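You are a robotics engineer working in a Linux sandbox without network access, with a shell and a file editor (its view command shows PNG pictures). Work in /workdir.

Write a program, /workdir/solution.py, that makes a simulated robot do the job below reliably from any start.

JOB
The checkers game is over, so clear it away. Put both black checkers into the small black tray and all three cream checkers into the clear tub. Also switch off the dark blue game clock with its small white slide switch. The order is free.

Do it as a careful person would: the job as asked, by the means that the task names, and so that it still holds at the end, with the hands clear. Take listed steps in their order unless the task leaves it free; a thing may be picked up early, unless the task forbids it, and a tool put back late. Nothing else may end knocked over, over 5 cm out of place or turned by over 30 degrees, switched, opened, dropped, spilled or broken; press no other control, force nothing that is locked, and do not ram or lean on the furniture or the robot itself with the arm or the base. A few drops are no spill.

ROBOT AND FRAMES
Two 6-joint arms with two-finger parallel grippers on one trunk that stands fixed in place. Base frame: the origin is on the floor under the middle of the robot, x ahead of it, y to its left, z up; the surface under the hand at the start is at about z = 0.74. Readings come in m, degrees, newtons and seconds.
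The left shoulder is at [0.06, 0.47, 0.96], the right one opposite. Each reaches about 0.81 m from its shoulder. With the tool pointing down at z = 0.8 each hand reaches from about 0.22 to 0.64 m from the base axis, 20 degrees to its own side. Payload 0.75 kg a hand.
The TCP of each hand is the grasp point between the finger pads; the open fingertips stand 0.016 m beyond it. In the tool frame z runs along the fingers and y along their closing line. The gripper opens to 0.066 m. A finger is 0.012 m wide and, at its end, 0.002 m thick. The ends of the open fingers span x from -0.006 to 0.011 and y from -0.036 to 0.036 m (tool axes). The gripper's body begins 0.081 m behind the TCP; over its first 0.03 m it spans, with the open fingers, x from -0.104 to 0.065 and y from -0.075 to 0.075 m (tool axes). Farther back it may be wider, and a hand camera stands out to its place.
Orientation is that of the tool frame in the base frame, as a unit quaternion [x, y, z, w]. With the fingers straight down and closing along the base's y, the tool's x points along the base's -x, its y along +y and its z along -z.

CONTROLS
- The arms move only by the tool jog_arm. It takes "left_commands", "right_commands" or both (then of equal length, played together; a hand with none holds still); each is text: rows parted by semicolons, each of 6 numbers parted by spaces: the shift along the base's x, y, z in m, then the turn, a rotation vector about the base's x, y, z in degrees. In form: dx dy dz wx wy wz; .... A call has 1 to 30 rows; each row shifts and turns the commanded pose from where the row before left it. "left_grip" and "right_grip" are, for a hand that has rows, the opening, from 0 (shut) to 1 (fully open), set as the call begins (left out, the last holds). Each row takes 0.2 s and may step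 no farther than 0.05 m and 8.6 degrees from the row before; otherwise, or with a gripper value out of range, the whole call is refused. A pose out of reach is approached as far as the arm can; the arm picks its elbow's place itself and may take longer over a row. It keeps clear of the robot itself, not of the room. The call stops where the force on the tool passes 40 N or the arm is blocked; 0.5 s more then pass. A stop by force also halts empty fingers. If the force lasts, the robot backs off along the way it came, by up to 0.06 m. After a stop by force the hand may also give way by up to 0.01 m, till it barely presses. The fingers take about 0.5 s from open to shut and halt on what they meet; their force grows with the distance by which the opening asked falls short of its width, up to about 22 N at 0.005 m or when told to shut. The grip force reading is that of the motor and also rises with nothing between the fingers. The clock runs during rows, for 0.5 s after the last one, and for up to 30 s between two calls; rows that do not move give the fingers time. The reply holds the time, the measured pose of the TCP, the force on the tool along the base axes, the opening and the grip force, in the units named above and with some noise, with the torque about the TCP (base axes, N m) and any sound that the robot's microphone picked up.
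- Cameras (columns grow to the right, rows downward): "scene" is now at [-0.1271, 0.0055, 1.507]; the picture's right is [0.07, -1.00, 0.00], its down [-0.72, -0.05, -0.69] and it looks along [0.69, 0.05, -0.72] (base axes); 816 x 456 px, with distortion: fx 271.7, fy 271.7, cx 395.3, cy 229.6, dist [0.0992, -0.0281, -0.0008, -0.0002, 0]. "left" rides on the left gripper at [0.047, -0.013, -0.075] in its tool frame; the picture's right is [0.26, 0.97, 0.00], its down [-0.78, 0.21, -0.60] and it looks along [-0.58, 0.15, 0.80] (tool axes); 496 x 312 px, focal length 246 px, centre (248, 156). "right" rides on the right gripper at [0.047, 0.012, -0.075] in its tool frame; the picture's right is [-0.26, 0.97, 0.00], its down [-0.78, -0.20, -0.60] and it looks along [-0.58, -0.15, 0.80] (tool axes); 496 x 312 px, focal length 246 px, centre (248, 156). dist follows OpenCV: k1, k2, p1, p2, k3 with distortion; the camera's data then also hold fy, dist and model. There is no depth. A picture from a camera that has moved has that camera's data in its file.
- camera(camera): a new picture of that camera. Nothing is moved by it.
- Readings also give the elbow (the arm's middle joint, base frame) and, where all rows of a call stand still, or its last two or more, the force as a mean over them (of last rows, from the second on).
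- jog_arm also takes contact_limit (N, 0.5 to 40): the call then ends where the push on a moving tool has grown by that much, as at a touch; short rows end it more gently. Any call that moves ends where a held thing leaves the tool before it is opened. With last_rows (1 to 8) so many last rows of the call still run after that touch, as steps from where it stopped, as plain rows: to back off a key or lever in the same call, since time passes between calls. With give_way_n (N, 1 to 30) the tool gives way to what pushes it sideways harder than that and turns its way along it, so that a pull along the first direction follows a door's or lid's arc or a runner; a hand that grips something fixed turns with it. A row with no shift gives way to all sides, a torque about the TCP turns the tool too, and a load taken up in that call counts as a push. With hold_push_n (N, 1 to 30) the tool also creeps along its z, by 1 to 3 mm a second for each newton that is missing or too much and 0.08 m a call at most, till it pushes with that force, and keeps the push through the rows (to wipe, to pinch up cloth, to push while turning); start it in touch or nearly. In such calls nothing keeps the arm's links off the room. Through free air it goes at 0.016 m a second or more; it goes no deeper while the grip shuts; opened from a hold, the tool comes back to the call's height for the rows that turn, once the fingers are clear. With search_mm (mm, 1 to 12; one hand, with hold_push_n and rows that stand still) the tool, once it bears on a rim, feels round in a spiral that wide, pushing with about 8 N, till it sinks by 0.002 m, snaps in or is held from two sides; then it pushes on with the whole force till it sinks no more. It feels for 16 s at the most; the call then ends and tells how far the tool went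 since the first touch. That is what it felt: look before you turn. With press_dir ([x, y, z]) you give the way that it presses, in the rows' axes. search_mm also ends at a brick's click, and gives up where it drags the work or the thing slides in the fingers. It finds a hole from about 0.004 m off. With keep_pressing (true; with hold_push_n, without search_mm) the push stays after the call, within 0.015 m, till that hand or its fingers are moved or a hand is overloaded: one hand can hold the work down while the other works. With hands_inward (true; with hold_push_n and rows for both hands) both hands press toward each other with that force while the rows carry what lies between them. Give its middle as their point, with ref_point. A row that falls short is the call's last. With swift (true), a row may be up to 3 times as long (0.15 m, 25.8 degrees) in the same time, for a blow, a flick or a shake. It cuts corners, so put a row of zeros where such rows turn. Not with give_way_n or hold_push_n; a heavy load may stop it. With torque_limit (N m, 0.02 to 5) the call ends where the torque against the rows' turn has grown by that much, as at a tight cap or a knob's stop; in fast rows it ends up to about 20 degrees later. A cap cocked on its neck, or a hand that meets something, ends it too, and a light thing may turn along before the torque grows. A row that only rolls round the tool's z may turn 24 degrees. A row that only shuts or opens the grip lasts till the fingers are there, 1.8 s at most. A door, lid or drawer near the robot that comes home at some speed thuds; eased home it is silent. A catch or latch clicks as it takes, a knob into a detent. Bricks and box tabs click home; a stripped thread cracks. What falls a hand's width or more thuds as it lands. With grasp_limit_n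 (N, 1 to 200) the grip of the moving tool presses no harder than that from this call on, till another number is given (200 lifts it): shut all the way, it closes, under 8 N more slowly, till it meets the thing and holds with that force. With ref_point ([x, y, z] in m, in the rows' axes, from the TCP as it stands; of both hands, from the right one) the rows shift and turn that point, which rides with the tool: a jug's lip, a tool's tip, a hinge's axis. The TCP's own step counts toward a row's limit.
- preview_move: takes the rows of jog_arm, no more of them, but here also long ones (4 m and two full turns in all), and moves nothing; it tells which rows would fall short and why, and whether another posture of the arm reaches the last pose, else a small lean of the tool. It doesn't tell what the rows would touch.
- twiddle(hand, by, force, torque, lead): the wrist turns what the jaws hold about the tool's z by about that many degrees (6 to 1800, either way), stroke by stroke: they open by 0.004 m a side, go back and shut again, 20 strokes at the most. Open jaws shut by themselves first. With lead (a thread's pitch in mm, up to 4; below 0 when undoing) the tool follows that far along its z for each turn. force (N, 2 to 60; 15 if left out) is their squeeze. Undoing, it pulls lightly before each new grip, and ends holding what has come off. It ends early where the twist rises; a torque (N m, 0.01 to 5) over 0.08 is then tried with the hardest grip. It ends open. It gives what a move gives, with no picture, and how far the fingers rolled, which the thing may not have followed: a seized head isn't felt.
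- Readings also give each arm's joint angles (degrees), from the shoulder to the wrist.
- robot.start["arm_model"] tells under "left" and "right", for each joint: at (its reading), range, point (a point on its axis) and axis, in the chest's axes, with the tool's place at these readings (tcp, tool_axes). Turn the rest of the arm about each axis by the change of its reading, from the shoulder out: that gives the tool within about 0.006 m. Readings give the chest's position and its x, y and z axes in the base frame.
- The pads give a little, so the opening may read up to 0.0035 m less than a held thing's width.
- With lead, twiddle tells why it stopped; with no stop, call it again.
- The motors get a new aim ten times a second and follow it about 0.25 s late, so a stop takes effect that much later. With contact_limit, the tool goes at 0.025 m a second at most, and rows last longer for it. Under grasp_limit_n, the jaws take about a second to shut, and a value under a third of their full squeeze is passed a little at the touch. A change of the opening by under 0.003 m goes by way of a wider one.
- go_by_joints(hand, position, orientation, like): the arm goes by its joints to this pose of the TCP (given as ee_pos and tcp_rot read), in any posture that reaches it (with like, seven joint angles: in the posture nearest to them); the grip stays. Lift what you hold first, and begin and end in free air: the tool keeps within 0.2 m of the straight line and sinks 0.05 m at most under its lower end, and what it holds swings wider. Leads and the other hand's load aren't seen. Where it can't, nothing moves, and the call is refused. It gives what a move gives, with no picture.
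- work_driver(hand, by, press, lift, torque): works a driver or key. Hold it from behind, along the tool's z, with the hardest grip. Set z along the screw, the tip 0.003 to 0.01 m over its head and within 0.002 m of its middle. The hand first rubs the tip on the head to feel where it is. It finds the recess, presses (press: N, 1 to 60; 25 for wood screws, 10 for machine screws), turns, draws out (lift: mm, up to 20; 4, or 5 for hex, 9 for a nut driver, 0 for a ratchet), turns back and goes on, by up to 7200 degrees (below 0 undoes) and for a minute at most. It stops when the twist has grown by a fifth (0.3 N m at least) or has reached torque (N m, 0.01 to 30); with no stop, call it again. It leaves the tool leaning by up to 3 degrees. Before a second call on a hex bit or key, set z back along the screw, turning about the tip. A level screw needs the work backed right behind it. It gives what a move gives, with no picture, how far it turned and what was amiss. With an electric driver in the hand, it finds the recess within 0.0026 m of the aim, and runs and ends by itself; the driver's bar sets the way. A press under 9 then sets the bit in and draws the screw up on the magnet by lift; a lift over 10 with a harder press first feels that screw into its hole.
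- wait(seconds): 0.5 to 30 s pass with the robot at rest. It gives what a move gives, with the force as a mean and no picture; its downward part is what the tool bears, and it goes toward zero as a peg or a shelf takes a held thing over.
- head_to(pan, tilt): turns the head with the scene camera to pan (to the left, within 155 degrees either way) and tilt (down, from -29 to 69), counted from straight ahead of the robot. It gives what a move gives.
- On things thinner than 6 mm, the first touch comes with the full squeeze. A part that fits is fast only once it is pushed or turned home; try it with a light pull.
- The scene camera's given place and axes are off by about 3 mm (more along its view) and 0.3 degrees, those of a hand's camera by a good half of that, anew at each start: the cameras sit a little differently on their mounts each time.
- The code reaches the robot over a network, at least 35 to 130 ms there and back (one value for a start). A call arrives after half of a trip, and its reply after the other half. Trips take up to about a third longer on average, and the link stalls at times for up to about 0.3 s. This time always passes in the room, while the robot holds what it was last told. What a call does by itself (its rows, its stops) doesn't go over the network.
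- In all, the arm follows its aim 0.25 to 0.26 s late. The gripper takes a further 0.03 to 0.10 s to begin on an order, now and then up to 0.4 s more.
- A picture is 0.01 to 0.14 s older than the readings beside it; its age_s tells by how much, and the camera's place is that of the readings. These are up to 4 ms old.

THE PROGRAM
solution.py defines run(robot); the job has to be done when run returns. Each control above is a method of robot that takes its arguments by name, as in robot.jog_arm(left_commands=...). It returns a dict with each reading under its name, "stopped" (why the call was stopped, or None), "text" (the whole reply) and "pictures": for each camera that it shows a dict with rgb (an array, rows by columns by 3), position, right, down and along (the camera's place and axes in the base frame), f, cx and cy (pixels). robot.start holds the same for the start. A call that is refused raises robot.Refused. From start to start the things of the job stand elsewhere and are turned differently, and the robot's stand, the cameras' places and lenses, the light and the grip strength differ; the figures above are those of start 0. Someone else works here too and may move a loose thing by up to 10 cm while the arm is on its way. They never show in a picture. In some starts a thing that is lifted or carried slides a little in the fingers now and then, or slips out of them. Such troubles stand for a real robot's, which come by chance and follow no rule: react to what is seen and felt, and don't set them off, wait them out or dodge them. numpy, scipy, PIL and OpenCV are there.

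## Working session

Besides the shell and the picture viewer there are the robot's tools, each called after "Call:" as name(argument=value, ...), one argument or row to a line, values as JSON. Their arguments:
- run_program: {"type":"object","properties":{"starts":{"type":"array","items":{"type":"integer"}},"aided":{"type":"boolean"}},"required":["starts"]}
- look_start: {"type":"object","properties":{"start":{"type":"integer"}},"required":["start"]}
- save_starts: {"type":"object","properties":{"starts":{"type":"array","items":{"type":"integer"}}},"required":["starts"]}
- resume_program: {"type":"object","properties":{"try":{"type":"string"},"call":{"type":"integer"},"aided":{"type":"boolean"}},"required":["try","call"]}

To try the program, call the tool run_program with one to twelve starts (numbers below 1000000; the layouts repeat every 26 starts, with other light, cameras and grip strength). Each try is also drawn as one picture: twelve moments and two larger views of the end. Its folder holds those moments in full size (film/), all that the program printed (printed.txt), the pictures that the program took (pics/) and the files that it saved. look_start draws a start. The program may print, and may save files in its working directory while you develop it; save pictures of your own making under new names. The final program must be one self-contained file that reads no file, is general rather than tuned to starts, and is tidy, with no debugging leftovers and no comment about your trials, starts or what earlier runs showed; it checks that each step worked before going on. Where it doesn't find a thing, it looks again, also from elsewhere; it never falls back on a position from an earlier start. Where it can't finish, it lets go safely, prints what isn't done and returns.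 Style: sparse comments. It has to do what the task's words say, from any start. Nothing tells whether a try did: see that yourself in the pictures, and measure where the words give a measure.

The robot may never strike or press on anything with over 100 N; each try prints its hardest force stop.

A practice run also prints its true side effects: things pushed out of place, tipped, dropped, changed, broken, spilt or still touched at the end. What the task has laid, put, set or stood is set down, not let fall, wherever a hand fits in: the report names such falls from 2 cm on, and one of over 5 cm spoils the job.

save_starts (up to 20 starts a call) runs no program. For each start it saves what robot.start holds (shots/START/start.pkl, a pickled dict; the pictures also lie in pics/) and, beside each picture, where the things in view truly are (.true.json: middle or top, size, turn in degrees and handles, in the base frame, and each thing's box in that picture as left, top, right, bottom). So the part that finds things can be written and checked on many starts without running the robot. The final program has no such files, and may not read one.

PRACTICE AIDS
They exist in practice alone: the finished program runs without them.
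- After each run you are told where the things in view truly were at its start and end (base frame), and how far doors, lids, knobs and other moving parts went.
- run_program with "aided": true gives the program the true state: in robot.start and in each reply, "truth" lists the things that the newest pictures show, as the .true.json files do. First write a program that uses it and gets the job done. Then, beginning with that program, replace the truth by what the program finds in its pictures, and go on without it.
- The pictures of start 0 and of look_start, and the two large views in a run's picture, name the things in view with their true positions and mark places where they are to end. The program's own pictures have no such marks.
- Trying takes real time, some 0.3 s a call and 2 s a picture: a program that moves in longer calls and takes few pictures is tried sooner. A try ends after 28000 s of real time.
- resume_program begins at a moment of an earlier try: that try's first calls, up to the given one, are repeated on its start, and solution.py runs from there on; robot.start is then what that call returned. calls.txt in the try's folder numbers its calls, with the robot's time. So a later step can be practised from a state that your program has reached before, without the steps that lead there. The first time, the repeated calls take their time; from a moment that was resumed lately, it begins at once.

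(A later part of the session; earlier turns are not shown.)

```bash
cd /workdir && ls && wc -l src/*.py && cat src/c_things.py
```

```text
dev
pics
runs
shots
solution.py
src
src_v1
src_v2
src_v3
src_v4
start0
  259 src/a_vision.py
   90 src/b_eye.py
  207 src/c_things.py
   60 src/d_checkers.py
  177 src/e_hand.py
  366 src/f_job.py
 1159 total


NUDGES = (0, -0.007, 0.007)


class Thing:
    """Something on the table. Its foot and top are rims: (half x, half y, corner radius, z)."""
    pose = None
    wall = 0.005
    softness, contrast, least_share = 0.05, 0.06, 0.7
    yaws = np.radians(np.arange(-90, 90, 4))

    def outside(self, points):
        """How far points lie outside the thing's side at their height; below 0 within it."""
        local = to_thing(self.pose, points)
        half_x, half_y, radius = (np.interp(local[..., 2], [self.foot[3], self.top[3]], [self.foot[k], self.top[k]])
                                  for k in range(3))
        x, y = np.abs(local[..., 0]) - half_x + radius, np.abs(local[..., 1]) - half_y + radius
        return np.hypot(np.maximum(x, 0), np.maximum(y, 0)) + np.minimum(np.maximum(x, y), 0) - radius

    def gap(self, points, within):
        """The room between points and the thing, or its walls from within."""
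        aside = -self.outside(points) - self.wall if within else self.outside(points)
        above = points[..., 2] - self.top[3]
        return np.where(above > 0, np.hypot(np.maximum(aside, 0), above), aside)

    def corners(self, margin=0.0):
        grown = np.array([margin, margin, 0, 0])
        return to_base(self.pose, np.r_[rim(*(self.foot + grown)), rim(*(self.top + grown))])

    def middle(self):
        return np.array([*self.pose[:2], self.top[3]])

    def prepared(self, view):
        return view

    def plausible(self, view, pose):
        return True

    def fit(self, view, pose, slack, reaches):
        """The pose near this one that fits best, the part of its edges in sight and the share of those that fit."""
        points, ways = self.edges.seen_from(to_thing(pose, view.position))
        arrange = lambda x: (view, to_base(x, points), ways @ turn(UP * x[2]).T)
        pose, _, share = fit_edges(arrange, pose, slack * np.array([1, 1, 10]), reaches, self.contrast)
        return pose, view.shows(view.project(to_base(pose, points))).mean(), share

    def seek(self, view, area):
        """The thing's pose in the head camera's picture, or None."""
        view = self.prepared(view)
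        matches = search_table(view, self.edges, self.yaws, area, self.softness)
        for match in itertools.islice((match for match in matches if self.plausible(view, match)), 12):
            pose, in_sight, share = self.fit(view, match, 0.01, [2, 2, 2])
            if share >= self.least_share and in_sight * share > 0.42:
                return pose
        return None

    def follow(self, view):
        """Take up a small shift. Returns whether the thing is still there, or None if too little of it shows."""
        view = self.prepared(view)
        fits = (self.fit(view, self.pose + [x, y, 0], 0.004, [2, 2, 2]) for x in NUDGES for y in NUDGES)
        pose, in_sight, share = max(fits, key=lambda fit: fit[2] * fit[1])
        if in_sight < 0.25:
            return None
        if share >= self.least_share:
            self.pose = pose
        return share >= self.least_share


class Board(Thing):
    name = "board"
    foot, top, floor = (BOARD_HALF, BOARD_HALF, 0, TABLE), (BOARD_HALF, BOARD_HALF, 0, 0.76), BOARD_TOP
    wall = 0.01
    edges, sharp_edges = board_edges(outline=True), board_edges(outline=False)
    least_share = 0.85

    def ground(self, view, points):
        """Which of these points on it may hold a checker, and which are bright when bare."""
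        squares = to_thing(self.pose, points)[..., :2] / SQUARE
        return self.outside(points) < -0.002, (np.floor(squares).sum(2) % 2 == 1) & (np.abs(squares).max(2) < 4)


class Clock(Thing):
    name = "clock"
    foot, top = (0.054, 0.08, 0, TABLE), (0.054, 0.08, 0, 0.81)
    edges = sharp_edges = clock_edges()
    softness = 0.1
    yaws = np.radians(np.arange(-180, 180, 5))


class Tray(Thing):
    name = "black tray"
    foot, top, floor = (0.0505, 0.035, 0.015, TABLE), (0.059, 0.044, 0.012, 0.761), 0.744
    spacing = 0.034
    edges = vessel_edges(top, foot, see_through=False)
    softness, contrast, least_share = 0.15, 0.08, 0.65

    def plausible(self, view, pose):
        """Dark within, in all colours, and with bright table around."""
        inside = grid(np.linspace(-0.04, 0.04, 13), np.linspace(-0.025, 0.025, 9), self.top[3])
        around = rim(0.08, 0.06, 0.04, self.top[3])[None]
        inside, around = (colours[seen].max(1) / view.white for colours, seen in
                          (view.flatten(to_base(pose, points)) for points in (inside, around)))
        return len(inside) > 9 and len(around) > 2 and np.quantile(inside, 0.92) < 0.55 < np.median(around)

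    def ground(self, view, points):
        inside = np.maximum(self.outside(points), self.outside(view.at_height(points, self.top[3]))) < 0
        return inside, np.zeros_like(inside)


class Tub(Thing):
    name = "clear tub"
    foot, top, floor = (0.069, 0.034, 0.016, TABLE), (0.081, 0.0405, 0.018, 0.8), 0.744
    spacing = 0.028
    edges = vessel_edges(top, foot, see_through=True)
    softness, contrast, least_share = 0.015, 0.012, 0.5

    def prepared(self, view):
        """Dark things have far stronger edges than the tub, so they are left out."""
        view = copy.copy(view)
        bright = view.rgb.min(2) > 0.4 * view.white
        view.clear = view.clear * cv2.erode(bright.astype(np.uint8), np.ones((5, 5)))
        return view

    def ground(self, view, points):
        inside = self.outside(points) < 0.004
        return inside, inside


class Checker(Thing):
    """It keeps its spot on its support when that shifts."""

    def __init__(self, colour, support, place, score):
        self.colour, self.support, self.score = colour, support, score
        self.spot = to_thing(support.pose, np.array([place[0], place[1], support.floor]))
        self.foot, self.top = ((*3 * [CHECKER_RADIUS], support.floor + z) for z in (0, CHECKER_HEIGHT))

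    @property
    def place(self):
        """The middle of its underside."""
        return to_base(self.support.pose, self.spot)

    @property
    def pose(self):
        return self.place * [1, 1, 0]


class Table:
    """Where the things stand, as the head camera sees them."""
    pose, floor = np.zeros(3), TABLE
    area = (0.22, 0.78, -0.55, 0.7)

    def __init__(self, robot, hands):
        self.robot, self.hands = robot, hands
        self.board, self.clock, self.tray, self.tub = self.things = Board(), Clock(), Tray(), Tub()

    def view(self):
        view = View(self.robot.camera(camera="scene")["pictures"]["scene"])
        for hand in self.hands:
            hand.cover(view)
        return view

    def find(self, things):
        """Look for these things; returns those that don't show."""
        view, missing = self.view(), []
        for thing in self.things:
            pose = thing.seek(view, self.area) if thing in things else thing.pose
            if pose is not None:
                thing.pose = pose
            elif thing.pose is None or not thing.follow(view):
                thing.pose = None
                missing.append(thing)
                continue
            view.cover(thing.corners(), 1)
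        return missing

    @property
    def known(self):
        return [thing for thing in self.things if thing.pose is not None]

    def check(self, needed=None):
        """Make sure that the vessels and the clock haven't left their places, and keep up with the board."""
        view = self.view()
        self.board.follow(view)
        for thing in self.known[1:]:
            stays = thing.follow(view)
            if not stays and (stays is not None or thing is needed):
                raise Setback(f"the {thing.name} isn't where it was")

    def ground(self, view, points):
        free = copy.copy(view)
        free.clear = view.clear.copy()
        for thing in self.known:
            if thing is not self.tub:
                free.cover(thing.corners(0.003), 1)
        usable = free.shows(view.project(points)) & (self.tub.outside(points) > -0.004)
        return usable, usable

    def bare_around(self, view, place):
        """Whether bright table lies all round a place, rather than the floor or some other thing."""
        ring = place + rim(0.018, 0.018, 0.018, 0)[None]
        colours, seen = view.flatten(ring)
        return np.mean(seen & self.ground(view, ring)[0] & (colours.min(2) < 0.25 * view.white)) < 0.2

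    def clear_height(self, start, end):
        """How high the fingertips must be to pass over all that stands along a way."""
        way = np.linspace(start, end, 40)
        return 0.032 + max([BOARD_TOP] + [thing.top[3] for thing in self.known if thing.outside(way).min() < 0.05])
```

```bash
cd /workdir && cat src/f_job.py
```

```text
COUNTS = {"cream": 3, "black": 2}
PICK_WIDTH, RELEASE_WIDTH, SWITCH_WIDTH = 0.032, 0.027, 0.047
PARKING = np.array([0.27, 0.55, 1.02])


def tilt_of(axes):
    return np.arcsin(np.linalg.norm(axes[:2, 2]))


def roomiest(hand, poses, points, support, obstacles):
    """Of the poses (tip, axes), the one that is low, upright and leaves the gripper's points room; and its cost."""
    best, least_cost = None, np.inf
    for tip, axes in poses:
        cost = 40 * (tip[2] - support.floor) + tilt_of(axes) + 0.1 * abs(heading(axes) - hand.bearing(tip))
        if cost < least_cost and hand.reaches(tip, axes):
            placed = tip + points @ axes.T
            room = np.array([thing.gap(placed, thing is support).min() for thing in obstacles])
            cost += np.exp(-room / 0.007).sum()
            if room.min() > -0.005 and cost < least_cost:
                best, least_cost = (tip, axes), cost
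    return best, least_cost


def grasp_point(checker, axes):
    """Where the tips go so that their lowest part is level with the checker's side, just above the ground."""
    slope = axes[2, 0]
    aside = 0.005 * np.clip(slope / 0.3, -1, 1) * axes[:, 0] * [1, 1, 0]
    return checker.place + aside + (0.002 + 0.005 * abs(slope)) * UP


class Job:
    def __init__(self, robot):
        self.robot = robot
        self.hands = [Hand(robot, "left"), Hand(robot, "right")]
        self.table = Table(robot, self.hands)
        self.vessels = {"black": self.table.tray, "cream": self.table.tub}
        self.checkers = []
        self.carried = self.carried_axes = None
        self.trouble_spots, self.empty_places = [], []

    # Getting about

    def hand_for(self, place):
        """The hand in use, unless the place is too far for it."""
        return min(self.hands, key=lambda hand: max(0.68, hand.distance(place)) + 0.02 * hand.parked)

    def park(self, hand):
        if not hand.parked:
            hand.rise(0.85)
            hand.move(PARKING * [1, np.sign(hand.shoulder[1]), 1], tool_axes(0), 0.02, stride=0.035, width=FULL_WIDTH)
            hand.parked = True

    def travel(self, hand, tip, axes, within=0.008, **options):
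        """Go to a pose by a way above the things."""
        height = self.table.clear_height(hand.tip, tip)
        hand.rise(height)
        hand.move(np.array([*tip[:2], max(tip[2], height)]), axes, within, **options)

    def overlook(self, hand, point, thing, height, search=False):
        """A view of `point` from above, and whether the edges of `thing` gave its true place."""
        for other in self.hands:
            if other is not hand:
                self.park(other)
        yaw = hand.bearing(point) / 2
        tip = np.array([*point[:2] - 0.4 * height * np.array([np.cos(yaw), np.sin(yaw)]), TABLE + height])
        tip[:2] += (hand.shoulder - tip)[:2] * max(0, 1 - 0.65 / hand.distance(tip))
        self.travel(hand, tip, hand.steepest(tip, yaw, hand.bearing(tip)), 0.015, width=FULL_WIDTH)
        return hand.look(thing, search)

    def let_go(self, hand):
        """Open the fingers; a checker that they still hold is first laid back where it came from."""
        hand.note(self.robot.wait(seconds=0.5))
        if self.carried and hand.holding:
            place = self.carried.place
            self.travel(hand, place + 0.03 * UP, self.carried_axes)
            hand.lower(place + 0.003 * UP, 0.004, 0.0015)
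        if hand.width < RELEASE_WIDTH - 0.002:
            hand.grip(RELEASE_WIDTH, grasp_limit_n=200)

    def withdraw(self):
        for hand in self.hands:
            if not hand.parked:
                self.let_go(hand)
                self.park(hand)
        self.carried = None

    def find_things(self, needed):
        missing = self.table.things
        for pan, tilt in ((8, 52), (-12, 44), (28, 58)):
            self.robot.head_to(pan=pan, tilt=tilt)
            missing = self.table.find(missing)
            if not missing:
                return
        if any(thing in needed for thing in missing):
            raise Setback("can't see the " + " or the ".join(thing.name for thing in missing))

    # Finding the checkers

    def view_board(self, hand):
        board = self.table.board
        view, located = self.overlook(hand, board.middle() - [0.025, 0, 0], board, 0.19, search=True)
        if not located:
            raise Setback("the board isn't where it was")
        return view

    def ready(self, hand):
        """A hand that comes from its parking place first finds its true pose over the board."""
        if hand.parked:
            self.view_board(hand)
        return hand

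    def note_checkers(self, view, support, centre, reach):
        """Add those in a view to the known checkers. Of more than there are, the plainest are kept."""
        found = [checker for colour in COUNTS for checker in find_checkers(view, support, colour, centre, reach)
                 if support is not self.table or support.bare_around(view, checker.place)]
        for checker in found:
            checker.score *= 0.7 ** sum(checker.outside(place) < 0.005 for place in self.empty_places)
        if support in self.vessels.values():
            # The hand's pose is less sure here, so two views could count one checker twice.
            earlier = [checker for checker in self.checkers if checker.support is support]
            found = max(earlier, found, key=lambda checkers: sum(checker.score for checker in checkers))
            self.checkers = [checker for checker in self.checkers if checker not in earlier]
        candidates, self.checkers = self.checkers + found, []
        for checker in sorted(candidates, key=lambda checker: -checker.score):
            if len(self.of_colour(checker.colour)) < COUNTS[checker.colour] \
                    and all(other.outside(checker.place) > 0.003 for other in self.checkers):
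                self.checkers.append(checker)

    def of_colour(self, colour):
        return [checker for checker in self.checkers if checker.colour == colour]

    def loose(self):
        return [checker for colour, vessel in self.vessels.items()
                for checker in self.of_colour(colour) if checker.support is not vessel]

    def looks(self):
        """Where to look, in turn: what checkers would lie on, the middle of the view and the hand's height."""
        table, board = self.table, self.table.board
        yield [board], board.middle() + [-0.025, -0.06, 0], 0.19
        yield from (([vessel], vessel.middle(), 0.125) for vessel in self.vessels.values())
        yield [board], board.middle() + [-0.025, 0.06, 0], 0.19
        yield from (([board, table], spot + [0.04, 0, 0], 0.15) for spot in self.trouble_spots[:-3:-1])
        yield from (([vessel], vessel.middle() + [0.03, 0, 0], 0.15) for vessel in self.vessels.values())
        thirds = np.array([-0.083, 0, 0.083])
        close = to_base(board.pose, grid(thirds, thirds, TABLE).reshape(-1, 3)) + [0.04, 0, 0]
        yield from (([board, table], spot, 0.125) for spot in close)
        around = to_base(board.pose, rim(0.17, 0.22, 0.12, TABLE)) + [0.04, 0, 0]
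        yield from (([table], spot, 0.17) for spot in around)

    def survey(self):
        board = self.table.board
        self.checkers = []
        self.note_checkers(self.view_board(self.hand_for(board.middle())), board, board.middle(), 0.14)
        for supports, spot, height in self.looks():
            if sum(checker.score > 0.4 for checker in self.checkers) == sum(COUNTS.values()):
                return
            view, located = self.overlook(self.ready(self.hand_for(spot)), spot, board, height)
            for support in supports:
                if located or support is not board:
                    self.note_checkers(view, support, spot, height)

    # Moving the checkers

    def sight(self, hand, checker, reach, needed=True):
        view, _ = hand.look(self.table.board)
        near = find_checkers(view, checker.support, checker.colour, checker.place, reach)
        shown = view.shows(view.project(checker.corners(0.004))).all()
        if near:
            checker.spot = near[0].spot
        elif needed and (shown or hand.tip[2] < checker.place[2] + 0.03):
            self.empty_places.append(checker.place)
            raise Setback(f"the {checker.colour} checker isn't where it was")

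    def grasp_pose(self, hand, checker):
        """The fingers may lean only about their closing line, so that both tips come equally low."""
        others = [other for other in self.checkers if other is not checker]
        yaws = hand.bearing(checker.place) + np.radians(np.arange(-100, 101, 10))
        choices = (tool_axes(yaw, tilt, yaw) for yaw in yaws for tilt in np.radians(np.arange(-24, 34, 3)))
        poses = [(grasp_point(checker, axes) + 0.0005 * UP, axes) for axes in choices]
        return roomiest(hand, poses, gripper_points(PICK_WIDTH), checker.support, self.table.known + others)

    def vessel_spots(self, hand, checker, deep):
        """The checkers go in a row, set off to where the leaning fingers have room."""
        vessel = self.vessels[checker.colour]
        floor = np.array([*vessel.pose[:2], vessel.floor])
        lean = hand.steepest(floor, 0, hand.bearing(floor))[:, 2] @ turn(UP * vessel.pose[2])
        middle = 0.7 * (vessel.top[3] - vessel.floor) * lean[0]
        first = middle - vessel.spacing * (COUNTS[checker.colour] - 1) / 2
        laid = [other.spot[0] for other in self.checkers if other.support is vessel]
        free = max(middle + vessel.spacing * np.linspace(-1, 1, 29),
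                   key=lambda x: min([vessel.spacing] + [abs(x - other) for other in laid]) - 0.1 * abs(x - first))
        row, heights = ([free], [0.005, 0.009, 0.013, 0.017]) if deep else ([free, -0.02, 0, 0.02], [0.028, 0.04])
        spots = itertools.product(row, np.linspace(-0.016, 0.016, 9), vessel.floor + np.array(heights))
        return to_base(vessel.pose, np.array(list(spots)))

    def relay_spots(self, checker):
        """A free square at which both hands get better than at the checker's place."""
        far = lambda place: max(hand.distance(place) for hand in self.hands)
        middles = (np.arange(8) - 3.5) * SQUARE
        spots = to_base(self.table.board.pose, grid(middles, middles, BOARD_TOP + 0.003).reshape(-1, 3))
        return sorted((spot for spot in spots if far(spot) < far(checker.place) - 0.03
                       and all(other.outside(spot) > 0.025 for other in self.checkers)), key=far)[:1]

    def release_pose(self, hand, target, spots):
        poses = []
        for tip in spots:
            axes = hand.steepest(tip, hand.bearing(tip), hand.bearing(tip))
            poses += [(tip, axes @ turn(UP * swing)) for swing in np.radians(np.arange(-98, 99, 7))]
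        points = np.r_[gripper_points(RELEASE_WIDTH), rim(*3 * [CHECKER_RADIUS], 0.002)]
        return roomiest(hand, poses, points, target, self.table.known)

    def plan(self, checker, hands):
        """The best hand for a checker, where it takes it, its grasp and its release; None if there is no way.

        First choice is the floor of its vessel, then a square for the other hand, then as deep as a hand fits in.
        """
        vessel, board = self.vessels[checker.colour], self.table.board
        grasps = [self.grasp_pose(hand, checker) for hand in hands]
        for target, deep in ((vessel, True), (board, True), (vessel, False)):
            best, least_cost = None, np.inf
            for hand, (grasp, grasp_cost) in zip(hands, grasps):
                if grasp:
                    spots = self.relay_spots(checker) if target is board else self.vessel_spots(hand, checker, deep)
                    release, release_cost = self.release_pose(hand, target, spots)
                    if (cost := grasp_cost + release_cost + 0.2 * hand.parked) < least_cost:
                        best, least_cost = (hand, target, grasp, release), cost
            if best:
                return best
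        return None

    def pick(self, hand, checker, axes):
        self.travel(hand, checker.place + 0.05 * UP, axes, 0.006, width=PICK_WIDTH)
        self.table.check()
        self.sight(hand, checker, 0.018)
        if np.linalg.norm((checker.place - hand.tip)[:2]) > 0.007:
            hand.move(np.array([*checker.place[:2], hand.tip[2]]), axes, 0.005)
        hand.lower(grasp_point(checker, axes) + 0.01 * UP, 0.002, 0.004)
        self.sight(hand, checker, 0.008)
        # The board is easily dragged, so the tips stay just above it. Elsewhere they feel for the ground.
        deeper = 0.006 * UP * (checker.support is not self.table.board)
        touched = hand.lower(grasp_point(checker, hand.axes) - deeper, 0.0015, 0.0007)
        self.sight(hand, checker, 0.008, needed=False)
        if not touched:
            hand.lower(grasp_point(checker, hand.axes) - deeper, 0.002, 0.001)
        self.carried, self.carried_axes = checker, axes
        hand.grip(0)
        if not hand.holding:
            raise Setback(f"missed the {checker.colour} checker")

    def lay(self, hand, checker, target, spot, axes):
        self.travel(hand, to_base(target.pose, spot), axes, 0.012, stride=0.02)
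        self.table.check(target)
        for _ in range(4):
            tip = to_base(target.pose, spot)
            hand.lower(np.array([*tip[:2], target.top[3] + 0.015]), 0.008, 0.015)
            self.table.check()
            if np.linalg.norm(to_base(target.pose, spot) - tip) < 0.004:
                break
        hand.lower(tip + 0.022 * UP, 0.004, 0.02)
        hand.lower(tip, 0.003, 0.0015)
        if not hand.holding:
            raise Setback(f"the {checker.colour} checker has slipped out")
        if hand.tip[2] > max(target.floor + 0.017, tip[2] + 0.004):
            raise Setback("something is in the way of the fingers")
        hand.grip(RELEASE_WIDTH)
        if hand.holding:
            hand.grip(0)
            raise Setback("the fingers have no room to open")
        hand.rise(target.top[3] + 0.026)
        laid = find_checkers(hand.look(self.table.board)[0], target, checker.colour, tip, 0.015)
        if not laid:
            raise Setback(f"the {checker.colour} checker doesn't show in the {target.name}")
        self.checkers[self.checkers.index(checker)] = laid[0]

    def carry(self, checker):
        plan = self.plan(checker, self.hands)
        if plan and plan[0].parked:
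            plan = self.plan(checker, [self.ready(plan[0])])
        if not plan:
            print(f"No hand gets at a {checker.colour} checker.")
            return
        hand, target, (_, grasp_axes), (tip, release_axes) = plan
        spot = to_thing(target.pose, tip)
        try:
            self.pick(hand, checker, grasp_axes)
            self.lay(hand, checker, target, spot, release_axes)
        except Setback:
            self.trouble_spots.append(hand.tip)
            raise

    def clear_checkers(self):
        """Put away those that are still out. True once a fresh look shows all in their places."""
        self.survey()
        loose = self.loose()
        for checker in loose:
            self.carry(checker)
        if len(self.checkers) < sum(COUNTS.values()):
            raise Setback("not all checkers show")
        return not loose

    # The switch

    def knob_offset(self, view):
        """Where along the clock's y the white knob stands."""
        ys = np.arange(-0.076, -0.04, 0.0005)
        strip = grid(KNOB_ON[0] + np.linspace(-0.003, 0.003, 7), ys, 0.767)
        colours, seen = view.flatten(to_base(self.table.clock.pose, strip))
        brightness = np.convolve((colours.min(2) * seen).mean(0), np.ones(19) / 19, "same")
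        return ys[np.argmax(brightness)]

    def is_off(self, hand):
        clock = self.table.clock
        view, located = self.overlook(hand, clock.middle(), clock, 0.15, search=True)
        if not located:
            raise Setback("the clock isn't where it was")
        return self.knob_offset(view) > KNOB_OFF[1] - 0.0017

    def sight_clock(self, hand):
        if not hand.look(self.table.clock)[1]:
            raise Setback("lost sight of the clock")

    def switch_off(self):
        """The fingers close on the knob's off position, so that the outer one slides it there."""
        clock = self.table.clock
        goal = to_base(clock.pose, np.array([KNOB_OFF[0], KNOB_OFF[1] + 0.002, DECK + 0.003]))
        hand = min(self.hands, key=lambda hand: hand.distance(goal))
        if self.is_off(hand):
            return True
        axes = hand.steepest(goal, clock.pose[2], clock.pose[2])
        for height in (0.09, 0.055):
            hand.move(goal + height * UP, axes, 0.004, width=SWITCH_WIDTH)
            self.sight_clock(hand)
        hand.lower(goal + 0.014 * UP, 0.001, 0.003)
        self.sight_clock(hand)
        hand.lower(goal, 0.001, 0.001)
        if np.linalg.norm(goal - hand.tip) > 0.004:
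            raise Setback("the fingers aren't round the switch")
        hand.grip(0, rows=12, grasp_limit_n=6)
        hand.grip(0.034, grasp_limit_n=200)
        return self.is_off(hand)

    def attempt(self, task, needed, tries):
        for _ in range(tries):
            try:
                self.withdraw()
                self.find_things(needed)
                if task():
                    return True
            except (Setback, self.robot.Refused) as setback:
                print(f"Looking again: {setback}")
        return False


def run(robot):
    job = Job(robot)
    table = job.table
    if not job.attempt(job.switch_off, [table.clock], 5):
        print("Not done: the clock may still be on.")
    if not job.attempt(job.clear_checkers, [table.board, table.tray, table.tub], 12):
        print("Not done: not all checkers were seen in their places.")
    try:
        job.withdraw()
    except (Setback, robot.Refused) as setback:
        print(f"Not done: the hands aren't drawn back, since {setback}")
```

```bash
cd /workdir && cat src/a_vision.py && cat src/b_eye.py
```

```text
"""Put the checkers away (black: tray, cream: tub) and switch the game clock off.

The head camera finds the things by their edges. Close up, each hand finds its own true pose from the
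edges of the board or the clock, since the arm's readings are off by several degrees.
"""
import copy
import itertools

import cv2
import numpy as np
from scipy.ndimage import map_coordinates
from scipy.spatial.transform import Rotation

TABLE = 0.74
BOARD_TOP, SQUARE, BOARD_HALF = 0.758, 0.02775, 0.125
CHECKER_RADIUS, CHECKER_HEIGHT = 0.0105, 0.0055
DECK = 0.758
KNOB_ON, KNOB_OFF = np.array([-0.035, -0.064]), np.array([-0.035, -0.052])
UP = np.array([0.0, 0.0, 1.0])


class Setback(Exception):
    """A step didn't come out as it should."""


def turn(vector):
    return Rotation.from_rotvec(vector).as_matrix()


def turn_vector(matrix):
    return Rotation.from_matrix(matrix).as_rotvec()


def to_base(pose, points):
    """Points of a thing that stands at pose (x, y, yaw), in the base frame."""
    return points @ turn(UP * pose[2]).T + [pose[0], pose[1], 0]


def to_thing(pose, points):
    return (points - np.array([pose[0], pose[1], 0])) @ turn(UP * pose[2])


def grid(xs, ys, z):
    x, y = np.meshgrid(xs, ys, indexing="ij")
    return np.stack([x, y, np.full_like(x, z)], -1)


def sample(image, uv):
    return map_coordinates(image, [uv[..., 1], uv[..., 0]], order=1, mode="nearest")


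class View:
    """A picture with its camera. `clear` marks the pixels that the robot doesn't cover."""

    def __init__(self, picture):
        self.rgb = np.asarray(picture["rgb"], np.float32)
        self.grey = cv2.GaussianBlur(self.rgb.mean(2), (0, 0), 0.7)
        self.white = np.quantile(self.grey[::3, ::3], 0.93)
        self.clear = np.ones(self.grey.shape, np.uint8)
        self.position = np.array(picture["position"], float)
        self.axes = np.array([picture["right"], picture["down"], picture["along"]], float).T
        self.focal = np.array([picture["f"], picture.get("fy", picture["f"])])
        self.centre = np.array([picture["cx"], picture["cy"]])
        self.dist = picture.get("dist")

    def placed(self, position, axes):
        view = copy.copy(self)
        view.position, view.axes = position, axes
        return view

    def project(self, points):
        local = (points - self.position) @ self.axes
        xy = np.clip(local[..., :2] / np.maximum(local[..., 2:], 1e-3), -20, 20)
        if self.dist is not None:
            k1, k2, p1, p2, k3 = self.dist
            x, y = xy[..., 0], xy[..., 1]
            r2 = np.minimum(x * x + y * y, 3.0)
            gain = 1 + r2 * (k1 + r2 * (k2 + r2 * k3))
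            xy = np.stack([x * gain + 2 * p1 * x * y + p2 * (r2 + 2 * x * x),
                           y * gain + 2 * p2 * x * y + p1 * (r2 + 2 * y * y)], -1)
        return xy * self.focal + self.centre

    def shows(self, uv):
        rows, columns = self.clear.shape
        u, v = np.rint(uv[..., 0]).astype(int), np.rint(uv[..., 1]).astype(int)
        inside = (u > 1) & (v > 1) & (u < columns - 2) & (v < rows - 2)
        return inside & (self.clear[np.clip(v, 0, rows - 1), np.clip(u, 0, columns - 1)] > 0)

    def cover(self, points, margin):
        hull = cv2.convexHull(np.rint(self.project(points)).astype(np.int32))
        cv2.fillConvexPoly(self.clear, hull, 0)
        cv2.polylines(self.clear, [hull], True, 0, 2 * margin)

    def at_height(self, points, z):
        """Where the lines of sight to these points pass a height."""
        return points + (points - self.position) * (points[..., 2:] - z) / (self.position[2] - points[..., 2:])

    def flatten(self, points):
        """The colours at a grid of points, and which of them can be seen."""
        uv = self.project(points).astype(np.float32)
        colours = cv2.remap(self.rgb, uv[..., 0], uv[..., 1], cv2.INTER_CUBIC, borderMode=cv2.BORDER_REPLICATE)
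        return np.maximum(colours, 0), self.shows(uv)


class Edges:
    """Samples of a thing's edges. Seen from above, the brighter side lies to the left of each one's way."""

    def __init__(self, spacing):
        self.spacing = spacing
        self.points, self.ways, self.faces = np.zeros((3, 0, 3))

    def line(self, start, end, face=UP):
        """`face` is the side from which this edge shows."""
        start, end = np.array(start, float), np.array(end, float)
        length = np.linalg.norm(end - start)
        count = max(1, round(length / self.spacing))
        self.points = np.r_[self.points, start + np.outer((np.arange(count) + 0.5) / count, end - start)]
        self.ways = np.r_[self.ways, np.tile((end - start) / length, (count, 1))]
        self.faces = np.r_[self.faces, np.tile(face, (count, 1))]

    def patch(self, near, far, right, left):
        """A bright rectangle; near and far are (x, z)."""
        corners = [(near[0], right, near[1]), (far[0], right, far[1]),
                   (far[0], left, far[1]), (near[0], left, near[1])]
        for k in range(4):
            self.line(corners[k - 1], corners[k])

    def body(self, top, foot, see_through=False):
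        """The outline of a body darker than the table, from its top and foot rims (anticlockwise)."""
        for k in range(len(top)):
            outward = np.cross(top[k] - top[k - 1], top[k] - foot[k])
            self.line(top[k], top[k - 1], -outward)
            self.line(foot[k], foot[k - 1], outward)
            if see_through:
                self.line(top[k - 1], top[k], outward)

    def seen_from(self, eye):
        shown = np.sum(self.faces * (eye - self.points), 1) > 0
        return self.points[shown], self.ways[shown]


def rim(half_x, half_y, radius, z):
    """A rectangle with round corners, anticlockwise."""
    corners = []
    for k, (sx, sy) in enumerate([(1, 1), (-1, 1), (-1, -1), (1, -1)]):
        for angle in np.pi / 2 * (k + np.array([0, 0.5, 1] if radius else [0])):
            corners.append([sx * (half_x - radius) + radius * np.cos(angle),
                            sy * (half_y - radius) + radius * np.sin(angle), z])
    return np.array(corners)


def board_edges(outline):
    edges = Edges(0.005)
    for i, j in itertools.product(range(8), repeat=2):
        if (i + j) % 2:
            corners = rim(SQUARE / 2, SQUARE / 2, 0, BOARD_TOP) + [(i - 3.5) * SQUARE, (j - 3.5) * SQUARE, 0]
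            for k in range(4):
                way = corners[k] - corners[k - 1]
                edges.line(corners[k - 1] + 0.15 * way, corners[k] - 0.15 * way)
    if outline:
        edges.body(rim(BOARD_HALF, BOARD_HALF, 0, 0.7595), rim(0.1245, 0.1245, 0, 0.745))
    return edges


def clock_edges():
    edges = Edges(0.004)
    for right, left in ((-0.0688, -0.0057), (0.0057, 0.0688)):
        edges.patch((-0.0118, 0.7689), (0.0006, 0.7879), right, left)
    for y in (-0.006, 0.026, 0.058):
        edges.patch((-0.0448, 0.763), (-0.0292, 0.763), y - 0.0114, y + 0.0114)
    front, half, foot, deck = -0.0536, 0.0797, 0.7434, 0.7572
    profile = [(front, deck), (-0.0174, deck), (0.0044, 0.7913), (0.03, 0.7913)]
    for side in (-1, 1):
        for (x0, z0), (x1, z1) in zip(profile, profile[1:]):
            edges.line(*[(x0, side * half, z0), (x1, side * half, z1)][::side], face=(0, -side, 0))
        edges.line(*[(front, side * half, foot), (-front, side * half, foot)][::side], face=(0, side, 0))
    edges.line((front, -half, deck), (front, half, deck), face=(1, 0, 0))
    edges.line((front, -half, foot), (front, half, foot), face=(-1, 0, 0))
    edges.line((-0.018, -0.075, deck), (-0.018, 0.075, deck))
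    return edges


def vessel_edges(top, foot, see_through):
    edges = Edges(0.005)
    edges.body(rim(*top), rim(*foot), see_through)
    return edges


def edge_normals(view, points, ways):
    """Pixels of edge samples and their unit normals, towards the bright side."""
    uv = view.project(points)
    way = view.project(points + 1e-4 * ways) - uv
    way /= np.linalg.norm(way, axis=-1, keepdims=True) + 1e-12
    return uv, np.stack([way[..., 1], -way[..., 0]], -1)


def find_edges(view, uv, normal, reach, contrast):
    """How far along its normal each edge really lies, and whether it was found."""
    steps = np.arange(-reach - 1, reach + 1.01, 0.5)
    profile = sample(view.grey, uv[:, None] + steps[:, None] * normal[:, None])
    rise = profile[:, 2:] - profile[:, :-2]
    rows = np.arange(len(uv))
    peak = 1 + np.argmax(rise[:, 1:-1] * (1 - 0.3 * np.abs(steps[2:-2]) / reach), 1)
    before, top, after = (rise[rows, peak + k] for k in (-1, 0, 1))
    bend = np.minimum(before - 2 * top + after, -1e-6)
    offset = steps[1 + peak] + 0.5 * np.clip(0.5 * (before - after) / bend, -1, 1)
    found = (top > contrast * (profile[rows, peak + 1] + 20)) & (np.abs(offset) < reach)
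    return offset, found & view.shows(uv + offset[:, None] * normal)


def fit_edges(arrange, start, spread, reaches, contrast=0.06):
    """Fit the parameters from which arrange() gives (view, points, ways), near `start` as `spread` allows.

    Returns them, the number of edge samples that fit and their share of those in sight.
    """
    x = np.array(start, float)
    fits = in_sight = 0
    for reach in reaches:
        view, points, ways = arrange(x)
        uv, normal = edge_normals(view, points, ways)
        offset, found = find_edges(view, uv, normal, reach, contrast)
        slopes = []
        for nudge in np.diag(spread) * 1e-3:
            view, points, _ = arrange(x + nudge)
            slopes.append(np.sum((view.project(points) - uv) * normal, 1) * 1e3)
        slopes = np.array(slopes).T
        step = np.zeros(len(x))
        for scale in np.array([0.6, 0.4, 0.25, 0.25]) * reach:
            weighted = slopes.T * found / (1 + ((offset - slopes @ step) / scale) ** 2) ** 2
            step = np.linalg.solve(weighted @ slopes + 9 * np.eye(len(x)),
                                   weighted @ offset - 9 * (x - start) / spread)
        x += step * spread
        fits, in_sight = np.sum(found & (np.abs(offset - slopes @ step) < 1)), view.shows(uv).sum()
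    return x, fits, fits / max(in_sight, 1)


def search_table(view, edges, yaws, area, softness):
    """Poses in `area` (x from, to, y from, to) at which the edges match the head camera's picture, best first."""
    cell, half = 0.0025, 72
    xs, ys = (np.arange(low - half * cell, high + half * cell, cell) for low, high in (area[:2], area[2:]))
    eye = view.position - [xs.mean(), ys.mean(), 0]
    level_of = lambda points: np.rint((points[:, 2] - TABLE) / 0.0063).astype(int)
    layers = {}
    for level in set(level_of(edges.points)):
        colours, seen = view.flatten(grid(xs, ys, edges.points[level_of(edges.points) == level, 2].mean()))
        slope = np.array(np.gradient(cv2.GaussianBlur(np.log(colours.mean(2) + 20), (0, 0), 1)))
        layers[level] = (slope * seen / (np.hypot(*slope) + softness)).astype(np.float32)
    matches = []
    for yaw in yaws:
        spin = turn(UP * yaw)
        points, ways = (part @ spin.T for part in edges.seen_from(eye @ spin))
        cells = np.rint(points[:, :2] / cell).astype(int) + half
        score = np.zeros((len(xs) - 2 * half, len(ys) - 2 * half), np.float32)
        for level, (i, j), (way_x, way_y, _) in zip(level_of(points), cells, ways):
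            window = layers[level][:, i:i + score.shape[0], j:j + score.shape[1]]
            score += np.float32(way_x) * window[1] - np.float32(way_y) * window[0]
        peaks = np.argwhere((score == cv2.dilate(score, np.ones((15, 15)))) & (score > 0.2 * len(points)))
        matches += [(score[i, j] / len(points), xs[i + half], ys[j + half], yaw) for i, j in peaks]
    return [np.array(match[1:]) for match in sorted(matches, reverse=True)[:300]]


# A finger in the tool frame, y counted outward from its pad.
TIP = np.array([0.0036, 0.0, 0.0165])
FINGER_OUTLINE = np.array([[0.0132, 0.0166, -0.0115], [0.0088, 0.0002, 0.0165],
                           [-0.0015, 0.0, 0.0165], [-0.0114, 0.0028, -0.0115]])
FINGER_SECTIONS = [(0.0165, -0.0015, 0.0088, 0.0, 0.002), (-0.0315, -0.019, 0.0165, 0.003, 0.022),
                   (-0.037, -0.021, 0.019, 0.003, 0.022), (-0.045, -0.024, 0.028, 0.003, 0.022),
                   (-0.062, -0.022, 0.026, 0.003, 0.022)]


def finger_hulls(width):
    """Corners of the convex pieces of both fingers."""
    rings = [np.array([[x, y, z] for x in (back, front) for y in (inner, outer)])
             for z, back, front, inner, outer in FINGER_SECTIONS]
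    return [(np.r_[lower, upper] + [0, width / 2, 0]) * [1, side, 1]
            for side in (-1, 1) for lower, upper in zip(rings, rings[1:])]


class Eye:
    """A hand's camera, and what it has shown of the error in the hand's readings."""

    def __init__(self, picture, position, axes):
        view = View(picture)
        self.given_place = (view.position - position) @ axes
        self.place = self.given_place
        self.lens = Rotation.from_matrix(axes.T @ view.axes).as_matrix()
        self.calibration_fits = 0
        self.error = np.zeros(6)

    def calibrate(self, picture, width):
        """Find where the camera sits on its mount from the fingertips in its picture."""
        edges = Edges(0.002)
        for side in (-1, 1):
            outline = ((FINGER_OUTLINE + [0, width / 2, 0]) * [1, side, 1])[::-side]
            for start, end in zip(outline, outline[1:]):
                edges.line(start, end)
        view = View(picture)
        arrange = lambda x: (view.placed(self.given_place + x, self.lens), edges.points, edges.ways)
        shift, fits, _ = max((fit_edges(arrange, np.zeros(3), np.full(3, 0.005), reaches, 0.15)
                              for reaches in ([16, 10, 5, 3, 2], [8, 5, 3, 2])), key=lambda fit: fit[1])
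        if fits >= max(30, self.calibration_fits):
            self.place, self.calibration_fits = self.given_place + shift, fits

    def view(self, picture, width):
        view = View(picture)
        view.tool_axes = view.axes @ self.lens.T
        view.tool_position = view.position - view.tool_axes @ self.given_place
        in_tool = view.placed(self.place, self.lens)
        for hull in finger_hulls(width):
            in_tool.cover(hull, 3)
        return view

    def corrected(self, view, error):
        axes = turn(error[3:]) @ view.tool_axes
        return view.placed(view.tool_position + error[:3] + axes @ self.place, axes @ self.lens)

    def guesses(self, view, points, ways):
        """The errors, up to 9 degrees round the present one, with which the edges match best."""
        slope = np.array(np.gradient(cv2.GaussianBlur(np.log(view.grey + 20), (0, 0), 2.5)))
        slope *= view.clear / (np.hypot(*slope) + 0.02)
        normal = edge_normals(view, points, ways)[1]
        leans, twists = np.radians(np.arange(-9, 9.1, 0.9)), np.radians(np.arange(-10, 10.1, 2))
        ranked = []
        for change in itertools.product(leans, leans, twists):
            error = self.error + np.r_[0, 0, 0, change]
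            uv = self.corrected(view, error).project(points)
            seen = view.shows(uv)
            u, v = np.rint(uv[seen]).astype(int).T
            ranked.append((np.sum(slope[1, v, u] * normal[seen, 0] + slope[0, v, u] * normal[seen, 1]), error))
        best = []
        for _, error in sorted(ranked, key=lambda entry: -entry[0])[:300]:
            if all(np.linalg.norm(error - other) > np.radians(2.5) for other in best):
                best.append(error)
        return best[:8]

    def locate(self, view, thing, search):
        """Find the error from a thing's edges; False if they don't fit."""
        view = self.corrected(view, self.error)
        points, ways = (thing.edges if search else thing.sharp_edges).seen_from(to_thing(thing.pose, view.position))
        points, ways = to_base(thing.pose, points), ways @ turn(UP * thing.pose[2]).T
        arrange = lambda x: (self.corrected(view, x), points, ways)
        spread = np.array([0.02, 0.02, 0.01, 0.06, 0.06, 0.06] if search else [0.004] * 3 + [0.015] * 3)
        starts = self.guesses(view, points, ways) if search else [self.error]
        error, fits, share = max((fit_edges(arrange, start, spread, reaches) for start in starts
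                                  for reaches in ([16, 10, 6, 3, 2], [6, 4, 3, 2])), key=lambda fit: fit[1] * fit[2])
        if fits < 40 or share < thing.least_share - 0.1:
            return False
        self.error = error
        return True
```

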